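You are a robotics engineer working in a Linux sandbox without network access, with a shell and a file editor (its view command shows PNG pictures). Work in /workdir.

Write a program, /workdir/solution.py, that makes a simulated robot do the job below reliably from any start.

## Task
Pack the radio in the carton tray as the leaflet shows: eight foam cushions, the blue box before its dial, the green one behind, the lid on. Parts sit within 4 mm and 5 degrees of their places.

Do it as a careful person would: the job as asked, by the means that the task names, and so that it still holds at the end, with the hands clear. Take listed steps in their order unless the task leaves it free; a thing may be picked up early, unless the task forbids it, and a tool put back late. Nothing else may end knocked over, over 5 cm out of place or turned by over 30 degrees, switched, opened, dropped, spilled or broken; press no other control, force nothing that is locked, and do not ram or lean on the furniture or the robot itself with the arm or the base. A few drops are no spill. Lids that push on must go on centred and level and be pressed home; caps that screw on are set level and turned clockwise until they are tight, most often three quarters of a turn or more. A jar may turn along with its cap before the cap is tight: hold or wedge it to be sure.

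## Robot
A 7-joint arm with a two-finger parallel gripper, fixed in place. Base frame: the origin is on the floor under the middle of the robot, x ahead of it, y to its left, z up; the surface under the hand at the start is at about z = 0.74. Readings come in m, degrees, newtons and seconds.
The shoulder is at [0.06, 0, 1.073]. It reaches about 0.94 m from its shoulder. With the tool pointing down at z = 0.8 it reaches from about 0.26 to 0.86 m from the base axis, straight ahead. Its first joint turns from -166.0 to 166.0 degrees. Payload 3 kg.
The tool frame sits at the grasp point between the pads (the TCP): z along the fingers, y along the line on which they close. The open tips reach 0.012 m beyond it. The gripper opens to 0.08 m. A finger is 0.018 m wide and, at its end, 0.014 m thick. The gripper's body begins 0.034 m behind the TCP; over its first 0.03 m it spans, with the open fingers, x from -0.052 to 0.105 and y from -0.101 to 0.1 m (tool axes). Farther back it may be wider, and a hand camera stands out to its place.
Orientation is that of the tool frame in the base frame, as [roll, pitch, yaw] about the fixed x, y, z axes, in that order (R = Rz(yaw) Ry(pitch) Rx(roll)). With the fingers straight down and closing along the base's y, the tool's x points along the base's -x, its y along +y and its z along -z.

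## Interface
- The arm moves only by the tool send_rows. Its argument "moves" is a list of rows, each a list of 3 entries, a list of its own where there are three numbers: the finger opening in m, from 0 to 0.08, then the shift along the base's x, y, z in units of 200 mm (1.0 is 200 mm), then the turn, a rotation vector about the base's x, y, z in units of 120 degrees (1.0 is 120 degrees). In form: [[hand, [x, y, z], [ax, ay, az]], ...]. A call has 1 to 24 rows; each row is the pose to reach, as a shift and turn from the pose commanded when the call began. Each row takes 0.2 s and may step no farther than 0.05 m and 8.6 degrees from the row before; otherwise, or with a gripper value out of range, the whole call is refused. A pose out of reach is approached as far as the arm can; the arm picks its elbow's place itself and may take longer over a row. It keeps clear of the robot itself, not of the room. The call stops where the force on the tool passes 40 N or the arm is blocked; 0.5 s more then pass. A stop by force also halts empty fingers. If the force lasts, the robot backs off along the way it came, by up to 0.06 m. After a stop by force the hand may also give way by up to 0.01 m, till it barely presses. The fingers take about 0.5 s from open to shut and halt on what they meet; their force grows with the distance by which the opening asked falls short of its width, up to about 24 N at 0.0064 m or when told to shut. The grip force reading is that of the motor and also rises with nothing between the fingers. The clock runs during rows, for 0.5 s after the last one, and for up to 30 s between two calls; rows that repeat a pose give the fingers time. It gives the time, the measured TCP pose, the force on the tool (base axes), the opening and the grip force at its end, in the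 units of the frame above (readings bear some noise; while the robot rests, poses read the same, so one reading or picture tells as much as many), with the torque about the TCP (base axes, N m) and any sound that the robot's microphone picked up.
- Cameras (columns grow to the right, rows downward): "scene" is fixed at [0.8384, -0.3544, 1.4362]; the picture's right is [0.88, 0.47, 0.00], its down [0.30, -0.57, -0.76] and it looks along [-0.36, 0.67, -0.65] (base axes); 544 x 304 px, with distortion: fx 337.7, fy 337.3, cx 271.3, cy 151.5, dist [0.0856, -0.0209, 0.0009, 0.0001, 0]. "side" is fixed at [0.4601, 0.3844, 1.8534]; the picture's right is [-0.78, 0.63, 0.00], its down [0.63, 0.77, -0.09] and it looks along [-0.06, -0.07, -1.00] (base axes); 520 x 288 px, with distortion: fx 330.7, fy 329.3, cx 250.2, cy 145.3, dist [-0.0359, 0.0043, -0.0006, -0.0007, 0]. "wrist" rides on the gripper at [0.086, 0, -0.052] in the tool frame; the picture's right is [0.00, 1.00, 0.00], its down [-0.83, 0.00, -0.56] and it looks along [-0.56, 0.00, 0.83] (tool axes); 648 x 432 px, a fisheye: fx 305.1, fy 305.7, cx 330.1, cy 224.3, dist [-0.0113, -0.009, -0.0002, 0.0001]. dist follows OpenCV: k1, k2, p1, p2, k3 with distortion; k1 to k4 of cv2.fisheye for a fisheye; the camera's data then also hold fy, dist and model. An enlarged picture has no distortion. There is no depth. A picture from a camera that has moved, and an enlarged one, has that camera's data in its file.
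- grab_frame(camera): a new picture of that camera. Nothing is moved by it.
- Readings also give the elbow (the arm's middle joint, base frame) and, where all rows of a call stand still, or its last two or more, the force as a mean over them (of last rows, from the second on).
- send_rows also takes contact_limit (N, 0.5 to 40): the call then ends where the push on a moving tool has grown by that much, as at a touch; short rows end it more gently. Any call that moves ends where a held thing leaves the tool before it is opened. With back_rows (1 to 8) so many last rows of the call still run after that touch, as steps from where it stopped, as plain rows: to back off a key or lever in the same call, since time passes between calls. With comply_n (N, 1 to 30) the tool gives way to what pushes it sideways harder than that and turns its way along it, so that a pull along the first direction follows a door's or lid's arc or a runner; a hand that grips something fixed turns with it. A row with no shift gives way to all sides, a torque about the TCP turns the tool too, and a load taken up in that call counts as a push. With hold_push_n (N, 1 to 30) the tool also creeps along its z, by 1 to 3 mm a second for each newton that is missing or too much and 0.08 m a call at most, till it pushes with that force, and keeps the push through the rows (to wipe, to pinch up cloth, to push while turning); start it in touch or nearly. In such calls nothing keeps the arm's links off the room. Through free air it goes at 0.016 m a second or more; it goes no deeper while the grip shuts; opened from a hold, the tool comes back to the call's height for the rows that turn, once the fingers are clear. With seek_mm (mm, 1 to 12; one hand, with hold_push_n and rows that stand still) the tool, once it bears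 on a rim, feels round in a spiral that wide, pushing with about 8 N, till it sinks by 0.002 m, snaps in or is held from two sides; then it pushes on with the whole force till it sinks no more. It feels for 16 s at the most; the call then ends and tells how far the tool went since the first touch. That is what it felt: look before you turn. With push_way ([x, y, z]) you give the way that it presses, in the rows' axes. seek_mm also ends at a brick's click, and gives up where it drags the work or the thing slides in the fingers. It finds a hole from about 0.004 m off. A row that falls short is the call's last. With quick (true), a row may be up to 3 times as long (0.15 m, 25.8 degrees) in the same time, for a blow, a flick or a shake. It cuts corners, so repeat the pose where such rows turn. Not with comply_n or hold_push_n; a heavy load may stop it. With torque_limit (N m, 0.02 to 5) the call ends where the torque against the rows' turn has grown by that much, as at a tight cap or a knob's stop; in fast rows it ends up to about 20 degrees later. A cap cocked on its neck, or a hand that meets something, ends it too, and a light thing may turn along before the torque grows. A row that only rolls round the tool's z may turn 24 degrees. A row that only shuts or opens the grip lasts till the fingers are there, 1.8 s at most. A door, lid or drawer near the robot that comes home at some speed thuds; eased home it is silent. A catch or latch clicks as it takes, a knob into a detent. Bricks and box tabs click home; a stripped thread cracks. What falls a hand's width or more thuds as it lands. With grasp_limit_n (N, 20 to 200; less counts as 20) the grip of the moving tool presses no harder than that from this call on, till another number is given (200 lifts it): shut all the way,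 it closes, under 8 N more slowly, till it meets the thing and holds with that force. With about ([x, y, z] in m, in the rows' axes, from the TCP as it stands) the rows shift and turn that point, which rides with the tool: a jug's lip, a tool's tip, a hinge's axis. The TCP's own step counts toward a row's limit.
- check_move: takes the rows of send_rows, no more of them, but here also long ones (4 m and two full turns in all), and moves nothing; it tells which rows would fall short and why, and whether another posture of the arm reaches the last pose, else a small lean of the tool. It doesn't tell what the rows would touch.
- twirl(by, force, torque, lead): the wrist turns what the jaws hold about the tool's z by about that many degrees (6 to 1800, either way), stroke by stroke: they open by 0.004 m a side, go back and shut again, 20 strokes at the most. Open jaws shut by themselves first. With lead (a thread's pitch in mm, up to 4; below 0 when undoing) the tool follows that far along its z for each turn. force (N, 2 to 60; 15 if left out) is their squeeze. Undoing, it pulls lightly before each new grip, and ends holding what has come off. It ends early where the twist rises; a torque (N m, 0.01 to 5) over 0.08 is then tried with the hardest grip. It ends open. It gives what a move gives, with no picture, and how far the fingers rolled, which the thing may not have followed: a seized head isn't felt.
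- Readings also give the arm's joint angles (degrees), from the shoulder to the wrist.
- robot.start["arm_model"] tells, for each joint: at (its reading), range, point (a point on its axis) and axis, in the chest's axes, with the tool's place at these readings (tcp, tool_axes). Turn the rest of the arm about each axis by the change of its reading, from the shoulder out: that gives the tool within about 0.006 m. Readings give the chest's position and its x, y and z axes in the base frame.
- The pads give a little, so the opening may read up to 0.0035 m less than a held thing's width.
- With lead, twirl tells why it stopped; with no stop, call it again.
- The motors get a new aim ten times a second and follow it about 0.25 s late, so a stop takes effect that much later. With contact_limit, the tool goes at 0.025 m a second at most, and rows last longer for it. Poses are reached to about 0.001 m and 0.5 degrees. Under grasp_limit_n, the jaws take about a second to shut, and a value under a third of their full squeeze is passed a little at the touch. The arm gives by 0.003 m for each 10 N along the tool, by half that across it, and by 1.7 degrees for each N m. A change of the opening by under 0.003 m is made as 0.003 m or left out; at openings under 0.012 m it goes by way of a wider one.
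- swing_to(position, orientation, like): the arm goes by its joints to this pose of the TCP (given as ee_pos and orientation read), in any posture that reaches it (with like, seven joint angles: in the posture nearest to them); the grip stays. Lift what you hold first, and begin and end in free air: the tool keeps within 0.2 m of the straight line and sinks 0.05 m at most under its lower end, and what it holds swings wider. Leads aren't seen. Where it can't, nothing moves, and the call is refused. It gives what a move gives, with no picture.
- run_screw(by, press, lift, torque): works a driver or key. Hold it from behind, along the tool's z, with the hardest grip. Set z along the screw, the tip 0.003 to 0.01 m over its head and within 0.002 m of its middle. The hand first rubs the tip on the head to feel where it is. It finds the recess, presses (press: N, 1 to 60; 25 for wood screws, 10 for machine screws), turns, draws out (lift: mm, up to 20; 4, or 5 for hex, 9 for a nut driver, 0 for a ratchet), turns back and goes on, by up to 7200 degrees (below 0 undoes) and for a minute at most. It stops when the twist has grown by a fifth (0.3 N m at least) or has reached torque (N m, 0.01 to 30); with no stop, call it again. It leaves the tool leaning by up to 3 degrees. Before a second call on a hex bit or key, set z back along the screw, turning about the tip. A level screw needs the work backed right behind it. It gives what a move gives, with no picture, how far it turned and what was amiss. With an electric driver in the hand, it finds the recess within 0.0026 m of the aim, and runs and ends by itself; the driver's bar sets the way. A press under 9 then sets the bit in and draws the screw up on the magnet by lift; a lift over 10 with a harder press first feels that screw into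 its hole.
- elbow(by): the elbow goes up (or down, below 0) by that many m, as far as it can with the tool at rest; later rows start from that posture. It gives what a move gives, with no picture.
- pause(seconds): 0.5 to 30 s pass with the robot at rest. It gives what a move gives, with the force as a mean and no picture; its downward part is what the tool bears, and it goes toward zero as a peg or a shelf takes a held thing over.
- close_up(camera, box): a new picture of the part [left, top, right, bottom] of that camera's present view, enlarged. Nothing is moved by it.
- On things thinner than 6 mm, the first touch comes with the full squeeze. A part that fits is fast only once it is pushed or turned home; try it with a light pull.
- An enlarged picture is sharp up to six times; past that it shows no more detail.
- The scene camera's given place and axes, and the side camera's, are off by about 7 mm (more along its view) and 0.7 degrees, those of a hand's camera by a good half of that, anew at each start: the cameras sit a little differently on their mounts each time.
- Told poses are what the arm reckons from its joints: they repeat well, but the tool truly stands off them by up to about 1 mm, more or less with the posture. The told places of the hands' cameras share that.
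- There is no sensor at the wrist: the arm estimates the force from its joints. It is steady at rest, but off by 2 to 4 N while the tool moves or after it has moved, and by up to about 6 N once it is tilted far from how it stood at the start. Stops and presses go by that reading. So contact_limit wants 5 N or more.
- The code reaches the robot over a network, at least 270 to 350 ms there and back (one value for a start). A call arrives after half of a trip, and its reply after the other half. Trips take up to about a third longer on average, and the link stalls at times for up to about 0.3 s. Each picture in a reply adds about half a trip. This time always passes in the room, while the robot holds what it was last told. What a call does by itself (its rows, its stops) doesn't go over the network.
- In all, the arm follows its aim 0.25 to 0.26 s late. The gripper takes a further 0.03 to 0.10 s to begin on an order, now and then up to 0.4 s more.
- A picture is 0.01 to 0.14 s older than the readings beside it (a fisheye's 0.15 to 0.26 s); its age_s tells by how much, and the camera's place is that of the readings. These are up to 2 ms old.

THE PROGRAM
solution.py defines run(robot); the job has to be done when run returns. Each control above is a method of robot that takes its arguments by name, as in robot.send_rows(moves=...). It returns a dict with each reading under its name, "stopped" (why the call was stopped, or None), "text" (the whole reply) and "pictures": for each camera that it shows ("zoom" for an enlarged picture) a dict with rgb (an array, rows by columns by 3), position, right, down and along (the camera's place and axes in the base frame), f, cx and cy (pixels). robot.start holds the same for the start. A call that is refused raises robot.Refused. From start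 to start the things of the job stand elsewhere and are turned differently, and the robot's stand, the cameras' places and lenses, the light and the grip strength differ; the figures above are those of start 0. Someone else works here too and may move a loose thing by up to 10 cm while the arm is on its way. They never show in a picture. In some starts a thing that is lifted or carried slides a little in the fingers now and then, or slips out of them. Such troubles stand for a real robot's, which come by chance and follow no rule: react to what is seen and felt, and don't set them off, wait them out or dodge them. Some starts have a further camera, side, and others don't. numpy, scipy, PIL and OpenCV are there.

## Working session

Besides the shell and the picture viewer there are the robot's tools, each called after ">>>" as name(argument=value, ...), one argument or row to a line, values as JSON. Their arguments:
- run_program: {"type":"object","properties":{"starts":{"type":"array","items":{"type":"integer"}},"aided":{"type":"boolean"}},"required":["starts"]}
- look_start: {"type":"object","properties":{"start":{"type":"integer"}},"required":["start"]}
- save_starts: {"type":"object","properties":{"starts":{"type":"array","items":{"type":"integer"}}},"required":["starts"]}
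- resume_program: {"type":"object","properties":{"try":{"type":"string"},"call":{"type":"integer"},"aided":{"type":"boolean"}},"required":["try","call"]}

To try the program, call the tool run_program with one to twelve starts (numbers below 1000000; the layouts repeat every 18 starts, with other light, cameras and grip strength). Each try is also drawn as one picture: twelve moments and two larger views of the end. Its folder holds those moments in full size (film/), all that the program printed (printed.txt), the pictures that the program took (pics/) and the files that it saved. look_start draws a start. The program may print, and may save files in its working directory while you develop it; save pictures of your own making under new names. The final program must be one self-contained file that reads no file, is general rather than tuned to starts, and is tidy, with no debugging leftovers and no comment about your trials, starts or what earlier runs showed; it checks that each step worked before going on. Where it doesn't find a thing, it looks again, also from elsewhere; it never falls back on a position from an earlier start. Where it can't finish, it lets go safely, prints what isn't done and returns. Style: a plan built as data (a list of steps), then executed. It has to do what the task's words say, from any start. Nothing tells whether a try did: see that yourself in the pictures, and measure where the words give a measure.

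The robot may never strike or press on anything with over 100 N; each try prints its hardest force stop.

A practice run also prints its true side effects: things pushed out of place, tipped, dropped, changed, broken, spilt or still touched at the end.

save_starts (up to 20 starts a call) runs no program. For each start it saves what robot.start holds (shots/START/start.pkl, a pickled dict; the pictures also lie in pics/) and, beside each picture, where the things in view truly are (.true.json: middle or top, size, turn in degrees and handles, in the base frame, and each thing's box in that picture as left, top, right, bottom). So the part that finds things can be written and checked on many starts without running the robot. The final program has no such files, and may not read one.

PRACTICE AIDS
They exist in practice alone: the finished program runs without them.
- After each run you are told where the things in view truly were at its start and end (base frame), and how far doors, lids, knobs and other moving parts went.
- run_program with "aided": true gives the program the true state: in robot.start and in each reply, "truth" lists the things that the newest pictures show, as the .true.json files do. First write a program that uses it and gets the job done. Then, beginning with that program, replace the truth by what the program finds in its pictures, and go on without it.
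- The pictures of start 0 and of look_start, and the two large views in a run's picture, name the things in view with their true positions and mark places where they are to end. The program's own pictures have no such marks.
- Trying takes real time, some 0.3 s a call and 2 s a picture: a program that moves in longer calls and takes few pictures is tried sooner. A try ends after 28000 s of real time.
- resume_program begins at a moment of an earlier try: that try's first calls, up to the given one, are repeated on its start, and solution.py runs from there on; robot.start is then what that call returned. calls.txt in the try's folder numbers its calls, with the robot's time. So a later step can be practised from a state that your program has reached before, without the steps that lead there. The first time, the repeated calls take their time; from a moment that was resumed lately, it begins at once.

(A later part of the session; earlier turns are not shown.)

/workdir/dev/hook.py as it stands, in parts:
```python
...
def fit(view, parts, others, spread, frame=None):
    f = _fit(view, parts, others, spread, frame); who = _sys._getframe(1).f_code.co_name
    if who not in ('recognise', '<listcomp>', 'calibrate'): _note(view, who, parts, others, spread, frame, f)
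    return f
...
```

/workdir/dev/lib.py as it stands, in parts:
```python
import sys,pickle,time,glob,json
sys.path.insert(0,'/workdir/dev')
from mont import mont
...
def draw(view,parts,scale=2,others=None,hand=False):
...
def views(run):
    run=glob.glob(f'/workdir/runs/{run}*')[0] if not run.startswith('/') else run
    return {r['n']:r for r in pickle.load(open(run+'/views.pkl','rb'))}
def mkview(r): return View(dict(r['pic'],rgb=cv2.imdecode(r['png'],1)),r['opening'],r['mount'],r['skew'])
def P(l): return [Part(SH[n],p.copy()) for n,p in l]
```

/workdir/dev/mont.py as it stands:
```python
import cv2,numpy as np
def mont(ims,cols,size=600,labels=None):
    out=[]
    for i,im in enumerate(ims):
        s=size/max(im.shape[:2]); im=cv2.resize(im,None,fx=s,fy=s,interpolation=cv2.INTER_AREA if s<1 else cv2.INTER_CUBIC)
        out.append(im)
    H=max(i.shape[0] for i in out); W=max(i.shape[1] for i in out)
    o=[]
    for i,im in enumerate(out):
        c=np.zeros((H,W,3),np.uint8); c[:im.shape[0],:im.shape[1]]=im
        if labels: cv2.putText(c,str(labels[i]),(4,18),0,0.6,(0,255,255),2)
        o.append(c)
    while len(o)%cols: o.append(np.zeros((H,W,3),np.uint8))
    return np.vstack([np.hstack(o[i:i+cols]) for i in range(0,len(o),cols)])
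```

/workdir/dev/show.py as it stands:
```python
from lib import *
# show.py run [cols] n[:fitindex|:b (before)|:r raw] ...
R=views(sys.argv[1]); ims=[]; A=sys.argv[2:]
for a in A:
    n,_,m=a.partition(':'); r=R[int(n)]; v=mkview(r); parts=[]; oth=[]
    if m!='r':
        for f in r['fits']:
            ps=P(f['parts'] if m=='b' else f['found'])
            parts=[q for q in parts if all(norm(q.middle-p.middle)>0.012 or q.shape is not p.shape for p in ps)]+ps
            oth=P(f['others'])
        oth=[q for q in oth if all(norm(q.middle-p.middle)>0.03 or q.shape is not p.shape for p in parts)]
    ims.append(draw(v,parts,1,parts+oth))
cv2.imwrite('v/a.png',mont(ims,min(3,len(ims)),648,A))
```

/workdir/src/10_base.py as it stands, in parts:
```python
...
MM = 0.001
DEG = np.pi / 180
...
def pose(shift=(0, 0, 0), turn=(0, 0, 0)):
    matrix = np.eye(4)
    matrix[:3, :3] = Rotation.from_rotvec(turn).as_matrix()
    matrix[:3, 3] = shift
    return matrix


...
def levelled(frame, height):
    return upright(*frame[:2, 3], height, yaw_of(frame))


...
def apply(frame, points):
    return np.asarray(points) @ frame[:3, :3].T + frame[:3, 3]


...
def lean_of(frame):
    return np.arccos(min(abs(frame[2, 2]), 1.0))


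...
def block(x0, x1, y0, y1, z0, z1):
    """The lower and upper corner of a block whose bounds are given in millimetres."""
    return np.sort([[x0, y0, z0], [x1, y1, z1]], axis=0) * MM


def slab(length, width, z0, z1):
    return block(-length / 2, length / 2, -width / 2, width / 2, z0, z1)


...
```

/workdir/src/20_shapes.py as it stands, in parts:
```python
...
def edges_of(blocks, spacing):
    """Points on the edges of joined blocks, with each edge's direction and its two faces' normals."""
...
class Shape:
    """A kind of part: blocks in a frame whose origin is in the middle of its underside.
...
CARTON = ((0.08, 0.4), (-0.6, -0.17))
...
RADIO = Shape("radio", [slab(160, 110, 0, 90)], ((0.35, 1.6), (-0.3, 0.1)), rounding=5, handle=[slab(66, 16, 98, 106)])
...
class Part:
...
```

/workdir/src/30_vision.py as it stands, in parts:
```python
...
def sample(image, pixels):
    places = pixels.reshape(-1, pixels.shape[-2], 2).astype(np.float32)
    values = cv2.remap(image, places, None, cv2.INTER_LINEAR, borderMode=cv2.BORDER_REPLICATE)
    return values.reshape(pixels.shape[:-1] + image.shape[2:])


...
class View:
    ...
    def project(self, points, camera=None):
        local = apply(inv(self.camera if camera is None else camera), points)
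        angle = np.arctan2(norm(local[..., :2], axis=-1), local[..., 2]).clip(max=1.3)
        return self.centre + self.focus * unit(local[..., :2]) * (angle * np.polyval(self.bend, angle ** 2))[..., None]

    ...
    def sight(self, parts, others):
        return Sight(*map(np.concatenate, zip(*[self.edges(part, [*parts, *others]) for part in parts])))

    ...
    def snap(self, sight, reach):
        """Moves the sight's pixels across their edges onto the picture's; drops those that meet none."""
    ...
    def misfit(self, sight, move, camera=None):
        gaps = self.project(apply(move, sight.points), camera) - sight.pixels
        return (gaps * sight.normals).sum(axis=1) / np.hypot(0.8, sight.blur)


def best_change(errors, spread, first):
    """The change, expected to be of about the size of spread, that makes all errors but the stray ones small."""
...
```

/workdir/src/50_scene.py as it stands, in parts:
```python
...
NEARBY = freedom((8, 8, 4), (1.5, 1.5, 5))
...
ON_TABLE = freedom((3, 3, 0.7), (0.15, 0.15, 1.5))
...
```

```bash
cd /workdir && awk '/STEP 7/{f=1} /STEP 9/{f=0} f' runs/016_start7/log.txt | grep -v "see_pack" | cut -c1-150
```

```text
[121 258s] STEP 7 blue box
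[124 265s]   v41 inspect blue boxx1 0.84/129 moved [ 8.6 -1.1  4.6][-1.6 -1.2  2.3] vs [ 2.7 -0.9 -1.7] yaw 1.8 tilt 2.0/0
[124 265s] CHOOSE blue box (0, -64.5, -18, 0) (0, 'head -4 pitch 0')
[126 269s]   v42 pick blue boxx1 0.94/89 moved [-1.5  4.3  0.6][ 1.5  0.4 -1.1] vs [ 0.   0.4 -1.2] yaw 0.7 tilt 0.8/0
[129 274s] fingers 0 -> 13.6 F [-1.3  1.9 -0.5]
[131 276s]   v43 see_held blue boxx1 0.93/77 moved [ 1.   0.5 -1.8][ 0.3  0.6 -0. ]1 
[133 281s]   v44 see_held blue boxx1 0.91/78 moved [-0.6  0.   0.1][-0.1  0.3 -0. ]2 
[136 287s]   v45 see_held blue boxx1 0.88/75 moved [ 0.6  0.  -0.1][-0.  -0.2 -0. ]1 
[138 292s] send_rows STOP row 2: touch [646.5 341.1 863.6] F [-0.2, 1.6, 2.1] w 0.0134 []
[138 292s] lower True [0.6 0.1 0.9][-0.2 -0.2 -0.2] [-0.2  1.6  2.1]
[139 293s] fingers 27 -> 27.5 F [-0.2  1.7  1.7]
[141 294s]   v46 is_seated blue boxx1 0.85/74 moved [ 1.3  0.  -0.6][ 0.1 -0.  -0. ] vs [-0.3  0.6 -0.9] yaw 0.1 tilt 0.1/0
[141 294s] SEATED blue box True [ 1.7 -0.   0. ][ 0.   0.  -0.4]
[141 294s] STEP 8 green box
[143 299s]   v47 inspect green boxx1 0.81/129 moved [ 6.7 -1.2  3.5][-1.2 -1.2  4.4] vs [ 3.4 -0.4 -2.8] yaw 2.2 tilt 1.9/0
[143 299s] CHOOSE green box (0, 64.5, -18, 180) (0, 'head -1 pitch -10')
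[145 304s]   v48 pick green boxx1 0.92/89 moved [-2.1  4.1  1.8][ 1.4  0.4 -1.8] vs [ 0.3  0.4 -1.1] yaw 0.4 tilt 0.7/0
[148 309s] fingers 0 -> 13.3 F [-0.5 -0.2  0.7]
[150 310s]   v49 see_held green boxx1 0.88/77 moved [ 0.9 -0.1 -1.9][-0.3  0.6 -0.2]1 
[153 317s]   v50 see_held green boxx1 0.89/77 moved [-0.9  0.   0.2][-0.1  0.4 -0.1]2 
[156 324s]   v51 see_held green boxx1 0.83/72 moved [ 1.   0.  -0.8][0.  0.5 0. ]0 
[158 328s] lower True [ 0.7 -0.3  1.6][-0.1  0.   0.2] [0.2 0.1 2.7]
[159 330s] fingers 27 -> 27.2 F [-0.3  0.7 -1.9]
[161 331s]   v52 is_seated green boxx1 0.87/74 moved [ 3.4 -0.6 -1.2][-0.1 -0.1 -0.3] vs [ 0.3 -0.3 -1.5] yaw 0.4 tilt 0.1/0
[163 336s]   v53 is_seated green boxx1 0.88/79 moved [ 2.4 -0.9 -0.4][ 0.1  0.  -0.3] vs [-0.2 -1.  -0.7] yaw 0.5 tilt 0.1/0
[165 339s]   v54 is_seated green boxx1 0.84/103 moved [ 2.7 -1.  -0.5][ 0.   0.  -0.2] vs [ 0.1 -1.  -0.8] yaw 0.5 tilt 0.0/0
[165 339s] SEATED green box False [ 0.1 -0.1  1.5][ 0.  -0.1  0.3]
[167 344s]   v55 inspect green boxx1 0.87/50 moved [ 4.  -1.3 -3.5][-1.1 -0.2 -0.2] vs [ 0.4  0.3 -2.3] yaw 0.5 tilt 1.2/0
[167 344s] CHOOSE green box (0, 64.5, -18, 180) (0, 'head -56 pitch 0')
[169 348s]   v56 pick green boxx1 0.84/80 moved [ 1.6 -0.2 -0.2][ 0.8 -0.3 -0.3] vs [ 2.   0.  -2.5] yaw 0.2 tilt 0.8/0
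[172 354s] fingers 0 -> 13.1 F [ 0.2  1.5 -1.8]
[174 355s]   v57 see_held green boxx1 0.86/77 moved [ 2.4 -0.6 -3.1][-0.9  0.5 -0.6]2 
[176 358s]   v58 see_held green boxx1 0.90/77 moved [-0. -0.  0.][ 0.  -0.  -0.1]1 
[179 365s]   v59 see_held green boxx1 0.83/74 moved [ 1.2 -0.  -1. ][-0.   0.8  0.1]-0 
[181 369s] lower True [-0.5 -0.2  1.9][-0.1  0.4 -0.1] [-0.3  0.   4.9]
[182 371s] fingers 27 -> 27.2 F [-0.5  0.2 -0.4]
[184 372s]   v60 is_seated green boxx1 0.87/78 moved [ 4.1 -0.6 -1. ][-0.1 -0.1 -0.3] vs [ 0.6  0.6 -1.3] yaw 0.0 tilt 0.1/0
[186 377s]   v61 is_seated green boxx1 0.89/79 moved [ 3.1 -1.  -0.6][ 0.   0.  -0.3] vs [-0.  -0.3 -0.9] yaw -0.0 tilt 0.1/0
[188 380s]   v62 is_seated green boxx1 0.83/104 moved [ 3.  -0.9 -0.5][ 0.   0.1 -0.2] vs [-0.1 -0.2 -0.8] yaw 0.1 tilt 0.1/0
[188 380s] SEATED green box False [-0.2 -0.5  1.8][-0.1  0.4 -0.1]
[190 385s]   v63 inspect green boxx1 0.87/50 moved [ 4.1 -2.  -3.6][-1.2 -0.6 -0.1] vs [ 0.5  0.4 -2.2] yaw 0.2 tilt 1.3/0
[190 385s] CHOOSE green box (0, 64.5, -18, 180) (0, 'head -57 pitch 0')
[192 390s]   v64 pick green boxx1 0.84/80 moved [ 1.8  0.8 -0.3][ 0.9 -0.3 -0.3] vs [ 1.8  1.  -2.5] yaw -0.1 tilt 0.6/0
[195 395s] fingers 0 -> 13.1 F [-0.7  1.  -0.3]
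[197 396s]   v65 see_held green boxx1 0.83/76 moved [ 2.6 -0.4 -3.2][-0.6  0.5 -0.5]2 
[199 400s]   v66 see_held green boxx1 0.90/76 moved [-0.5 -0.   0.1][-0.1  0.2 -0.1]2 
[202 406s]   v67 see_held green boxx1 0.84/71 moved [ 1.1 -0.1 -0.7][0.  0.4 0.1]0 
[204 410s] lower True [-0.1  0.4  1.6][ 0.   0.4 -0.1] [-0.8 -0.2  4.3]
[205 412s] fingers 27 -> 27.2 F [-0.6  0.3 -0.6]
[207 414s]   v68 is_seated green boxx1 0.81/76 moved [ 2.8 -0.7 -0.6][ 0.  -0.  -0.4] vs [-0.4 -0.5 -0.9] yaw -0.1 tilt 0.0/0
[207 414s] SEATED green box True [ 2.9 -0.5  0. ][ 0.   0.  -0.6]
```

```bash
cd /workdir && cat > dev/t7.py <<'E'
from lib import *
for run in ['016_start0','016_start7']:
    R=views(run); prev=None
    for n,r in R.items():
        who=[f['who'] for f in r['fits']]
        if 'see_held' in who and prev=='pick':
            f=r['fits'][0]; v=mkview(r); part=P(f['parts'])[0]; oth=P(f['others'])
            found=P(f['found'])[0]; s=v.snap(v.sight([found],oth),2)
            back=part.pose@inv(found.pose); T=v.tool
            def M(c): return T@pose((0,c[0],0),(c[1],c[2],c[3]))@np.diag([1+c[4],1+c[5],1+c[6],1])@inv(T)
            sp=np.r_[1*MM,1*DEG,1*DEG,1*DEG,.05,.03,.05]
            c=best_change(lambda c:v.misfit(s,M(c)@back),sp,0*sp)
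            e=v.misfit(s,M(c)@back); e0=v.misfit(s,np.eye(4))
            t=min(r['truth'],key=lambda x:norm(np.array(x['centre'])-part.middle))
            print(n,part.shape.name[-10:],f"w {r['opening']*1e3:.1f}",'y',round(c[0]/MM,1),c[1:4]/DEG,'scale%',(c[4:]*100).round(1),'res',round(np.median(abs(e)),2),round(np.median(abs(e0)),2),t['size'])
        prev=who[0] if who else None
E
python dev/t7.py
```

```text
16 ens upward w 8.3 y -0.4 [-0.27  0.86  0.22] scale% [-7.6  3.8  1.3] res 0.44 0.31 [0.056, 0.056, 0.056]
21 ens upward w 8.5 y 0.2 [-0.05 -0.05 -0.72] scale% [-14.2   1.8  -9. ] res 0.46 0.23 [0.056, 0.056, 0.056]
26 ens upward w 10.6 y -1.5 [1.02 1.69 0.07] scale% [-14.    6.5   4.1] res 0.55 0.33 [0.056, 0.056, 0.056]
31 ens upward w 8.5 y -0.4 [-0.14 -0.13 -0.14] scale% [-2.6  1.8  1.2] res 0.39 0.44 [0.056, 0.056, 0.056]
36 radio w 15.9 y -0.3 [-0.15  0.12 -0.26] scale% [-0.2  0.1 -1.8] res 0.18 0.18 [0.16, 0.11, 0.106]
43 blue box w 13.3 y -0.4 [-0.53  0.11 -0.  ] scale% [-0.5  2.1 -0.4] res 0.19 0.23 [0.076, 0.015, 0.12]
49 green box w 13.6 y -0.8 [-1.11  0.72 -0.27] scale% [-1.8  1.8  3.6] res 0.2 0.18 [0.076, 0.015, 0.12]
55 s downward w 26.9 y -0.2 [-0.35  0.93 -0.63] scale% [-12.8   2.3   0.9] res 0.36 0.3 [0.056, 0.056, 0.056]
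60 s downward w 26.9 y -0.4 [-0.35 -0.74 -1.04] scale% [-0.5  1.3  0.2] res 0.48 0.26 [0.056, 0.056, 0.056]
66 s downward w 26.9 y -0.3 [0.44 0.38 0.23] scale% [-12.5   1.2  -0.6] res 0.23 0.18 [0.056, 0.056, 0.056]
71 s downward w 27.1 y -0.6 [-0.97  0.45 -0.96] scale% [-8.3  0.8  0.8] res 0.37 0.29 [0.056, 0.056, 0.056]
16 ens upward w 7.8 y 0.4 [ 1.08  1.63 -0.12] scale% [-5.   5.8  2.9] res 0.29 0.26 [0.056, 0.056, 0.056]
21 ens upward w 7.7 y 0.3 [ 0.11  1.37 -0.59] scale% [-3.3  4.5 -0.3] res 0.4 0.41 [0.056, 0.056, 0.056]
26 ens upward w 7.8 y 0.6 [ 1.31  0.88 -0.49] scale% [-4.9  5.2  1.4] res 0.43 0.26 [0.056, 0.056, 0.056]
31 ens upward w 8.0 y 0.2 [-0.17  0.1  -0.08] scale% [-4.9  4.   0.6] res 0.31 0.41 [0.056, 0.056, 0.056]
36 radio w 15.8 y 0.0 [-0.02  0.28 -0.15] scale% [5.4 1.3 3.7] res 0.24 0.26 [0.16, 0.11, 0.106]
43 blue box w 13.4 y 0.4 [0.27 0.64 0.03] scale% [-1.   4.7  2.3] res 0.29 0.27 [0.076, 0.015, 0.12]
49 green box w 13.1 y -0.2 [-0.32  1.05 -0.04] scale% [-1.3  4.5  2.4] res 0.21 0.24 [0.076, 0.015, 0.12]
57 green box w 13.1 y -0.8 [-0.97  1.04 -0.52] scale% [0.6 6.7 0.1] res 0.22 0.25 [0.076, 0.015, 0.12]
65 green box w 13.1 y -0.6 [-0.65  1.06 -0.35] scale% [ 1.2  6.5 -0.3] res 0.3 0.25 [0.076, 0.015, 0.12]
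71 s downward w 25.8 y 0.4 [ 0.43 -0.93 -0.39] scale% [-0.4  0.6  2.1] res 0.27 0.27 [0.056, 0.056, 0.056]
76 s downward w 25.6 y 0.3 [ 0.04 -0.38 -1.  ] scale% [1.3 1.1 0.6] res 0.36 0.33 [0.056, 0.056, 0.056]
81 s downward w 25.8 y 0.3 [ 0.15 -0.77 -0.59] scale% [-1.3  0.5  2.2] res 0.38 0.27 [0.056, 0.056, 0.056]
86 s downward w 25.6 y 0.0 [-0.04  0.44 -0.78] scale% [ 2.7  0.9 -1.3] res 0.17 0.18 [0.056, 0.056, 0.056]
```

```bash
cd /workdir && cat > dev/t8.py <<'E'
from lib import *
for run in ['015_start0','016_start0','016_start7']:
    R=views(run); prev=None; print(run)
    for n,r in R.items():
        who=[f['who'] for f in r['fits']]
        if 'see_held' in who and prev=='pick' and n<80:
            f=r['fits'][0]; v=mkview(r); part=P(f['parts'])[0]; found=P(f['found'])[0]
            hov=P(R[n-1]['fits'][0]['found'])[0]
            c=lambda p:apply(p.pose,(0,0,p.shape.blocks[:,1,2].max()/2))
            t0=min(R[n-1]['truth'],key=lambda x:norm(np.array(x['centre'])-c(hov)))
            t1=min(r['truth'],key=lambda x:norm(np.array(x['centre'])-c(part)))
            Rt=v.tool[:3,:3].T
            lift=c(part)[2]-c(hov)[2]
            print(n,part.shape.name[-8:],'true shift',(Rt@(np.array(t1['centre'])-t0['centre']-(0,0,lift))/MM).round(1)[[0,2]],'seen',(Rt@(c(found)-c(part))/MM).round(1)[[0,2]],'hover err',(Rt@(c(hov)-t0['centre'])/MM).round(1)[[0,2]], t1['tilt'])
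        prev=who[0] if who else None
E
python dev/t8.py
```

```text
015_start0
16 s upward true shift [-1.4 -0.6] seen [-2.2 -0.1] hover err [-0.4 -0.4] 0
21 s upward true shift [ 0.8 -1.4] seen [-0.3 -0.9] hover err [0.3 0.4] 3
26 s upward true shift [-1.3 -1.9] seen [-1.4 -3.6] hover err [0.9 0.1] 1
31 s upward true shift [-1.4 -1.1] seen [-1.4 -1.3] hover err [-0.8  0. ] 1
36 radio true shift [ 0.6 -0.6] seen [-0.2 -0.9] hover err [-0.1 -0.2] 0
44 blue box true shift [ 0.  -0.1] seen [ 0.9 -1.1] hover err [-1.   0.4] 0
51 reen box true shift [-0.7 -0.3] seen [ 1.6 -1.6] hover err [-2.2  1.2] 1
57 downward true shift [-0.7 -0.1] seen [-1.5 -0.6] hover err [-0.7  0.1] 90
62 downward true shift [ 0.1 -0.2] seen [-0.9 -0.6] hover err [-0.8 -0. ] 91
67 downward true shift [-0.7  0.8] seen [-1.8  0.5] hover err [-0.3  0.3] 90
72 downward true shift [-0.7 -0.3] seen [-1.5 -0.7] hover err [0.1 0.1] 89
77 lid true shift [-0.7 -0.4] seen [-0.2 -3.3] hover err [-0.8  0.4] 0
016_start0
16 s upward true shift [ 0.1 -0.8] seen [-1.1 -1. ] hover err [-0.4 -0.2] 0
21 s upward true shift [ 0.  -5.9] seen [-2.  -5.6] hover err [0.  0.4] 0
26 s upward true shift [-0.7 -1.1] seen [-0.9 -3.8] hover err [0.8 0.3] 1
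31 s upward true shift [ 0.7 -2.3] seen [ 0.8 -2.6] hover err [-0.8  0.1] 2
36 radio true shift [-0.8 -0. ] seen [-0.  -0.4] hover err [-0.4 -0.3] 0
43 blue box true shift [-0.7 -0.4] seen [ 0.4 -1.1] hover err [-0.5  0.4] 1
49 reen box true shift [-0.   0.1] seen [ 1.8 -1.8] hover err [-2.4  1.2] 1
55 downward true shift [-0.7 -0.8] seen [-1.9 -1.1] hover err [-0.5  0.2] 90
60 downward true shift [ 0.7 -0.5] seen [-0.1 -0.7] hover err [-0.7 -0.1] 89
66 downward true shift [-1.3 -0.3] seen [-2.7 -0.6] hover err [0.2 0.2] 90
71 downward true shift [-0.7 -0.7] seen [-1.7 -0.7] hover err [0.2 0.1] 91
016_start7
16 s upward true shift [-0.2 -1. ] seen [ 0.5 -1.8] hover err [-0.4 -0.1] 1
21 s upward true shift [-0.  -0.5] seen [ 1.4 -1.9] hover err [-0.7  0.2] 0
26 s upward true shift [ 0.6 -1.6] seen [ 0.1 -1.7] hover err [ 0.7 -0.4] 1
31 s upward true shift [-0.8 -1.6] seen [-0.1 -2.6] hover err [0.  0.2] 2
36 radio true shift [ 0.6 -0.9] seen [ 4.6 -0.4] hover err [-3.7 -0.4] 1
43 blue box true shift [ 0.8 -0.6] seen [ 1.7 -1.8] hover err [-0.3  1.2] 0
49 reen box true shift [-0.1 -0.3] seen [ 1.5 -2.1] hover err [-0.3  1.1] 0
57 reen box true shift [ 0.5 -0.5] seen [ 3.  -3.1] hover err [-1.7  2.5] 1
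65 reen box true shift [-0.  -0.2] seen [ 3.2 -3.2] hover err [-2.1  2.5] 0
71 downward true shift [ 0.8 -0.8] seen [ 0.1 -0.4] hover err [0.4 0.2] 90
76 downward true shift [-0.6 -0.2] seen [ 0.8 -0.7] hover err [-1.  -0.1] 90
```

```bash
cd /workdir && cat > dev/t9.py <<'E'
from lib import *
data=[]
for run in ['014_start0','014_start7','015_start0','015_start7','016_start0','016_start7']:
    for n,r in views(run).items():
        for f in r['fits']:
            if f['who'] in('inspect','pick') and 'box' in f['found'][0][0] and f['score']>.7 and f['found'][0][1][2,3]>0.746: data.append((r,f,mkview(r)))
print(len(data))
for th,rd in [(15,0.4),(15,1),(15,1.6),(14.5,0.4),(14.5,1)]:
    out={'inspect':[],'pick':[]}
    for r,f,v in data:
        p=P(f['found'])[0]; sh=Shape(p.shape.name,[slab(76,th,0,120)],p.shape.colour.T,rounding=rd)
        g=fit(v,[Part(sh,p.pose)],P(f['others']),NEARBY); q=g.parts[0]
        t=min(r['truth'],key=lambda x:norm(np.array(x['centre'])-q.middle))
        out[f['who']].append(np.r_[v.tool[:3,:3].T@(q.middle-t['centre'])/MM,lean_of(q.pose)/DEG,g.score])
    print(th,rd,*[f"{k} {np.mean(o,0)} sd {np.std(o,0)[:3]}" for k,o in out.items()])
E
python dev/t9.py
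```

```text
20
15 0.4 inspect [-2.64 -0.6   2.2   1.66  0.83] sd [1.1  0.31 0.67] pick [-0.06 -0.18  0.48  0.13  0.92] sd [0.5  0.58 0.29]
15 1 inspect [-1.8  -0.57  0.75  1.69  0.83] sd [1.06 0.32 0.64] pick [ 0.29 -0.19 -0.18  0.14  0.92] sd [0.47 0.58 0.29]
15 1.6 inspect [-1.06 -0.55 -0.61  1.74  0.82] sd [1.01 0.32 0.65] pick [ 0.63 -0.2  -0.83  0.15  0.93] sd [0.47 0.58 0.29]
14.5 0.4 inspect [-1.95 -0.51  1.09  1.68  0.83] sd [1.06 0.32 0.56] pick [ 0.79 -0.23 -1.18  0.17  0.91] sd [0.48 0.59 0.65]
14.5 1 inspect [-1.15 -0.48 -0.37  1.72  0.82] sd [1.01 0.32 0.51] pick [ 1.23 -0.24 -1.8   0.25  0.92] sd [0.48 0.58 0.53]
```

```bash
cd /workdir && grep -E "radiox1" runs/016_start7/log.txt runs/015_start7/log.txt | cut -c20-170; python dev/show.py 016_start7 34 35 36
```

```text
.txt:[102 221s]   v34 inspect radiox1 0.85/183 moved [ 6.5 -5.8  5.2][-0.   0.1  0.4] vs [-0.7  0.5 -0.8] yaw 0.6 tilt 0.5/0
.txt:[104 225s]   v35 pick radiox1 0.77/124 moved [-4.6  1.4  1.2][0.3 0.1 0. ] vs [ 1.4 -3.7  0.4] yaw 0.6 tilt 0.3/0
.txt:[109 231s]   v36 see_held radiox1 0.88/98 moved [ 4.5  0.  -0.4][-0.   0.2 -0.2]-0 vs [-0.7  0.2 -0.2] yaw 0.9 tilt 0.5/1
.txt:[111 236s]   v37 see_held radiox1 0.89/95 moved [ 0.  -0.1 -0.1][-0.1 -0.4  0.2]0 vs [-0.  -0.4  0.5] yaw 0.7 tilt 0.3/0
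.txt:[116 244s]   v38 is_seated radiox1 0.93/87 moved [ 0.6  0.8 -0.1][0.  0.1 0.2] vs [-0.9  0.2 -0.4] yaw 0.4 tilt 0.1/0
.txt:[102 221s]   v34 inspect radiox1 0.85/183 moved [ 5.9 -5.6  4.7][0.1 0.1 0.2] vs [-0.9  0.2 -0.8] yaw 0.5 tilt 0.4/0
.txt:[104 225s]   v35 pick radiox1 0.78/123 moved [-4.6  0.8  1.1][0.3 0.  0.1] vs [ 1.6 -3.6  0.3] yaw 0.6 tilt 0.2/0
.txt:[109 232s]   v36 see_held radiox1 0.85/97 moved [ 4.1  0.2 -1. ][ 0.1  0.3 -0.2]-1 
.txt:[111 236s]   v37 see_held radiox1 0.88/94 moved [ 0.1 -0.3  1.8][-0.1 -0.7  0.2]2 
.txt:[116 244s]   v38 is_seated radiox1 0.93/86 moved [-0.6 -0.3  0.1][-0.   0.   0.2] vs [-0.2 -0.4 -0.2] yaw 0.8 tilt 0.0/0
```

View /workdir/v/a.png

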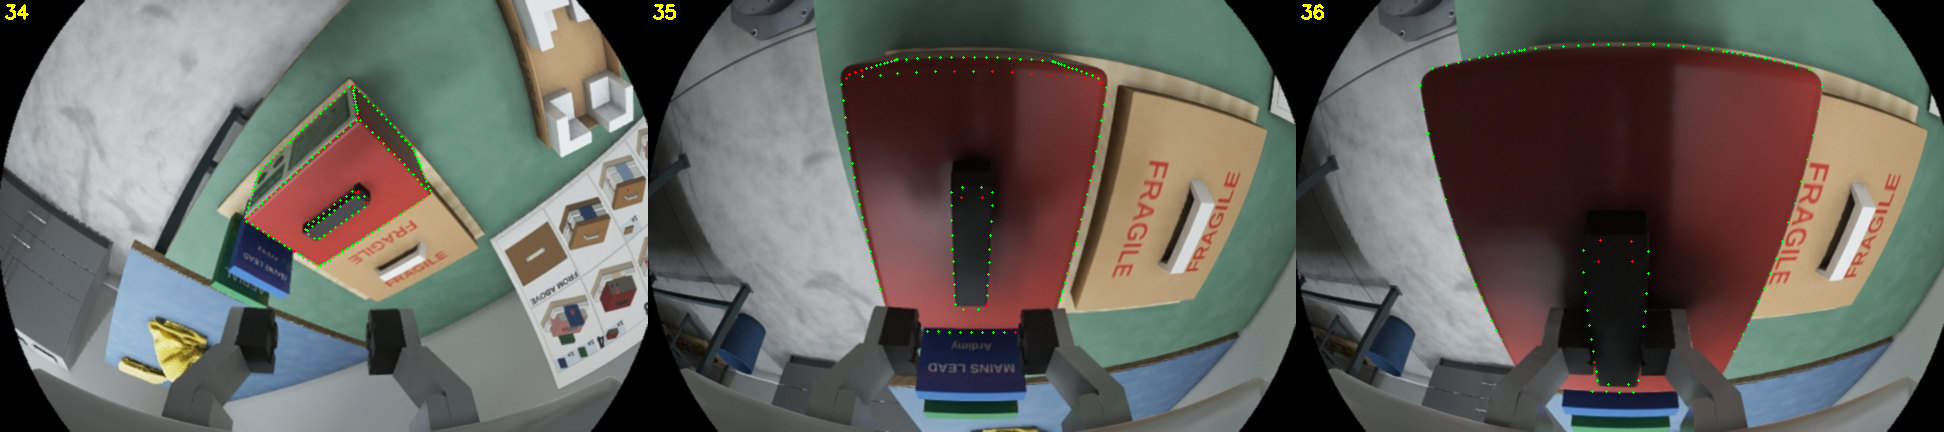

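```bash
cd /workdir && cat > /tmp/h.py <<'E'
import sys; sys.path.insert(0,'/workdir/dev')
from lib import *
def arch(length,width,z0,z1,bar,post):
    return [slab(length,width,z1-bar,z1)]+[block(s*(length/2-post),s*length/2,-width/2,width/2,z0,z1-bar) for s in (-1,1)]
ims=[]
for run,n,sh in [('016_start7',34,'r'),('015_start0',75,'l'),('015_start7',74,'l'),('015_start0',76,'l'),('016_start7',36,'r'),('015_start7',83,'l')]:
    r=views(run)[n]; v=mkview(r); p=P(r['fits'][0]['found'])[0]
    s=Shape('x',[slab(160,110,0,90)],RADIO.colour.T,5,handle=arch(66,16,90,106,8,8)) if sh=='r' else Shape('x',[slab(207,157,0,26)],CARTON,handle=arch(68,16.5,26,47.5,8,8))
    e=edges_of(s.blocks,0.002); s.edges=e; s.rounding=np.where(e.points[:,2]<s.size[2]+MM,(5 if sh=='r' else .4)*MM,0)*e.convex
    p=Part(s,levelled(p.pose,0.749) if n!=36 else p.pose); p=fit(v,[p],[],ON_TABLE).parts[0]
    im=draw(v,[p],5); c=(v.project(apply(p.pose,(0,0,s.size[2]+0.01)))*5).astype(int); h=260 if n in(34,75,74) else 520
    ims.append(cv2.resize(cv2.copyMakeBorder(im,600,600,600,600,0)[c[1]+600-h:c[1]+600+h,c[0]+600-h:c[0]+600+h],(520,520),interpolation=cv2.INTER_AREA))
cv2.imwrite('v/a.png',mont(ims,3,520))
E
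python /tmp/h.py
```

```text
(no output)
```

View /workdir/v/a.png

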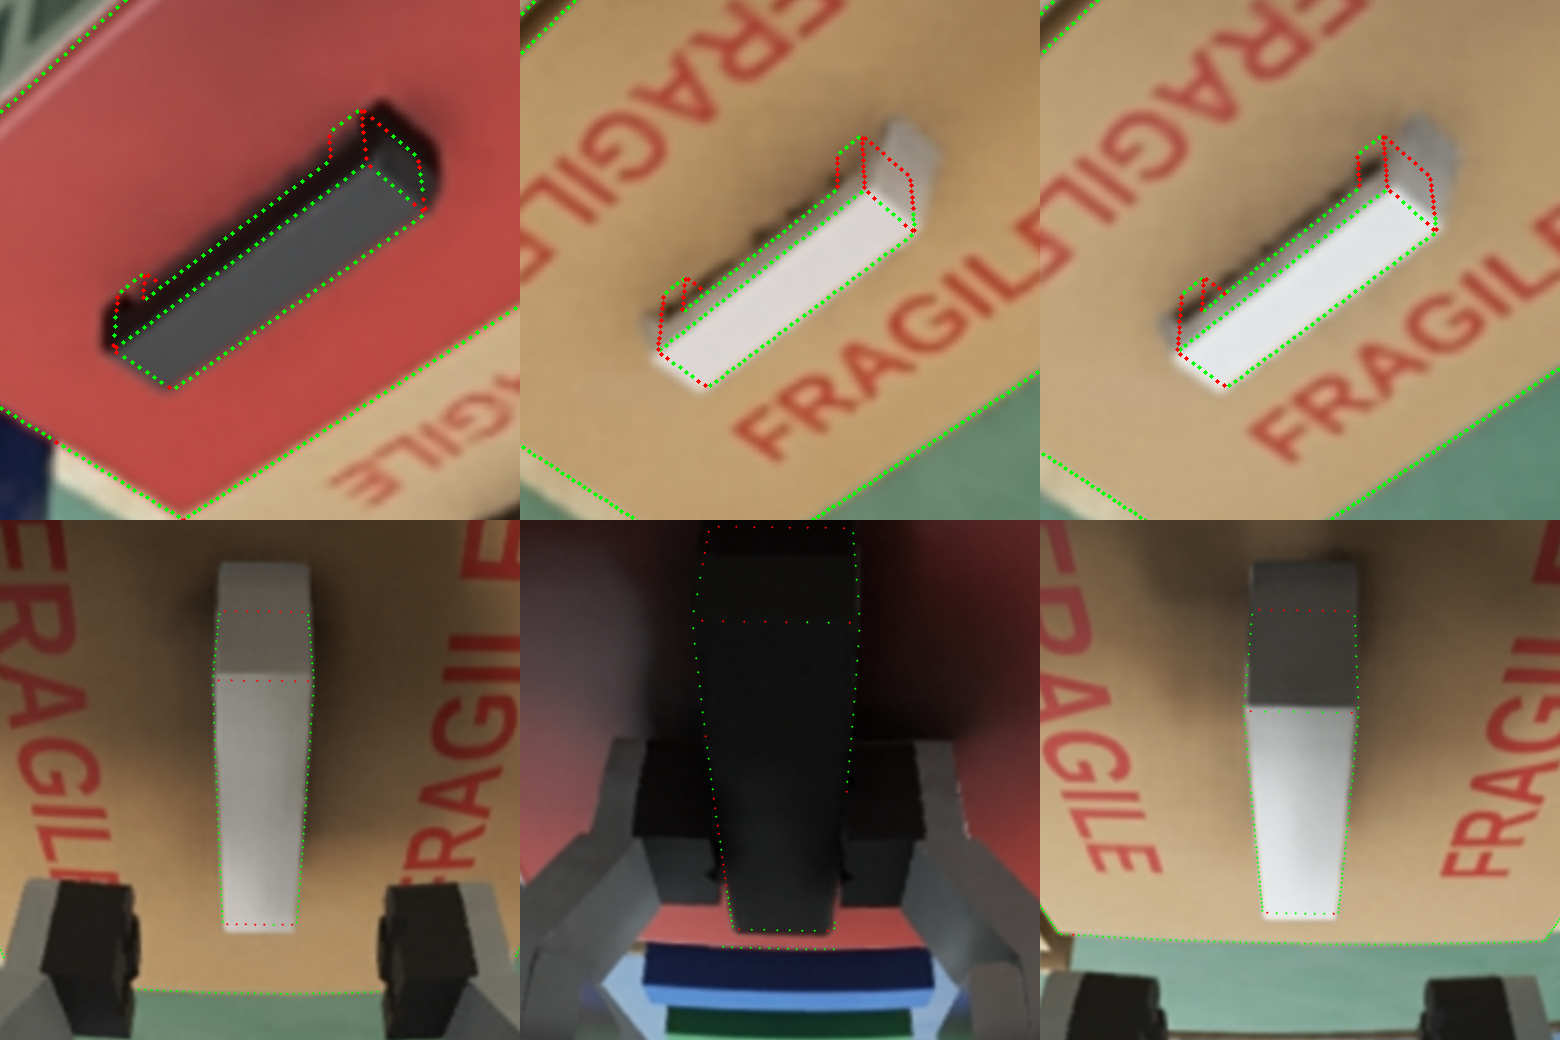

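```bash
cd /workdir && cat > /tmp/h.py <<'E'
import sys; sys.path.insert(0,'/workdir/dev')
from lib import *
for nm,S,top,base in (('lid',Shape('x',[slab(207,157,0,26)],CARTON),47.5,26),('radio',Shape('x',[slab(160,110,0,90)],RADIO.colour.T,5),106,90)):
  res=[]
  for run in ['015_start0','015_start7','016_start0','014_start0']:
    for n,r in views(run).items():
        for f in r['fits']:
            if f['who'] in('inspect','pick') and nm in f['found'][0][0] and f['score']>.75 and f['found'][0][1][2,3]<0.755 and n<100:
                v=mkview(r); p=fit(v,[Part(S,levelled(f['found'][0][1],0.749))],[],ON_TABLE).parts[0]
                near=np.sign(apply(inv(p.pose),v.camera[:3,3])[0]); row=[]
                for x0,z,sg in ((35,top,near),(35,top,-near),(42,base,near)):
                    xs=np.arange(x0-6,x0+6,0.2); sc=[]
                    for x in xs:
                        pts=apply(p.pose,np.array([[sg*x,y,z] for y in range(-5,6)])*MM)
                        a=sample(v.rgb,v.project(pts+sg*0.4*MM*p.pose[:3,0])); b=sample(v.rgb,v.project(pts-sg*0.4*MM*p.pose[:3,0])); sc.append(norm((a-b).mean(0)))
                    row.append(xs[np.argmax(sc)])
                res.append(row); 
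  print(nm); print(np.array(res).T)
E
python /tmp/h.py
```

```text
lid
[[35.8 35.6 36.  36.4 35.8 35.4 35.8 36.2 36.  35.  35.8 35.2]
 [36.6 36.8 36.8 36.6 36.8 37.4 36.8 36.  36.8 37.6 36.6 37.4]
 [44.2 44.4 44.  45.2 44.  44.  44.2 45.2 45.  44.6 44.8 44.8]]
radio
[[33.4 39.8 33.6 39.6 33.2 40.  33.4 39.8]
 [35.  35.  34.8 34.4 34.8 35.4 35.  35.4]
 [37.  37.6 37.6 37.8 37.  37.4 37.  37.6]]
```

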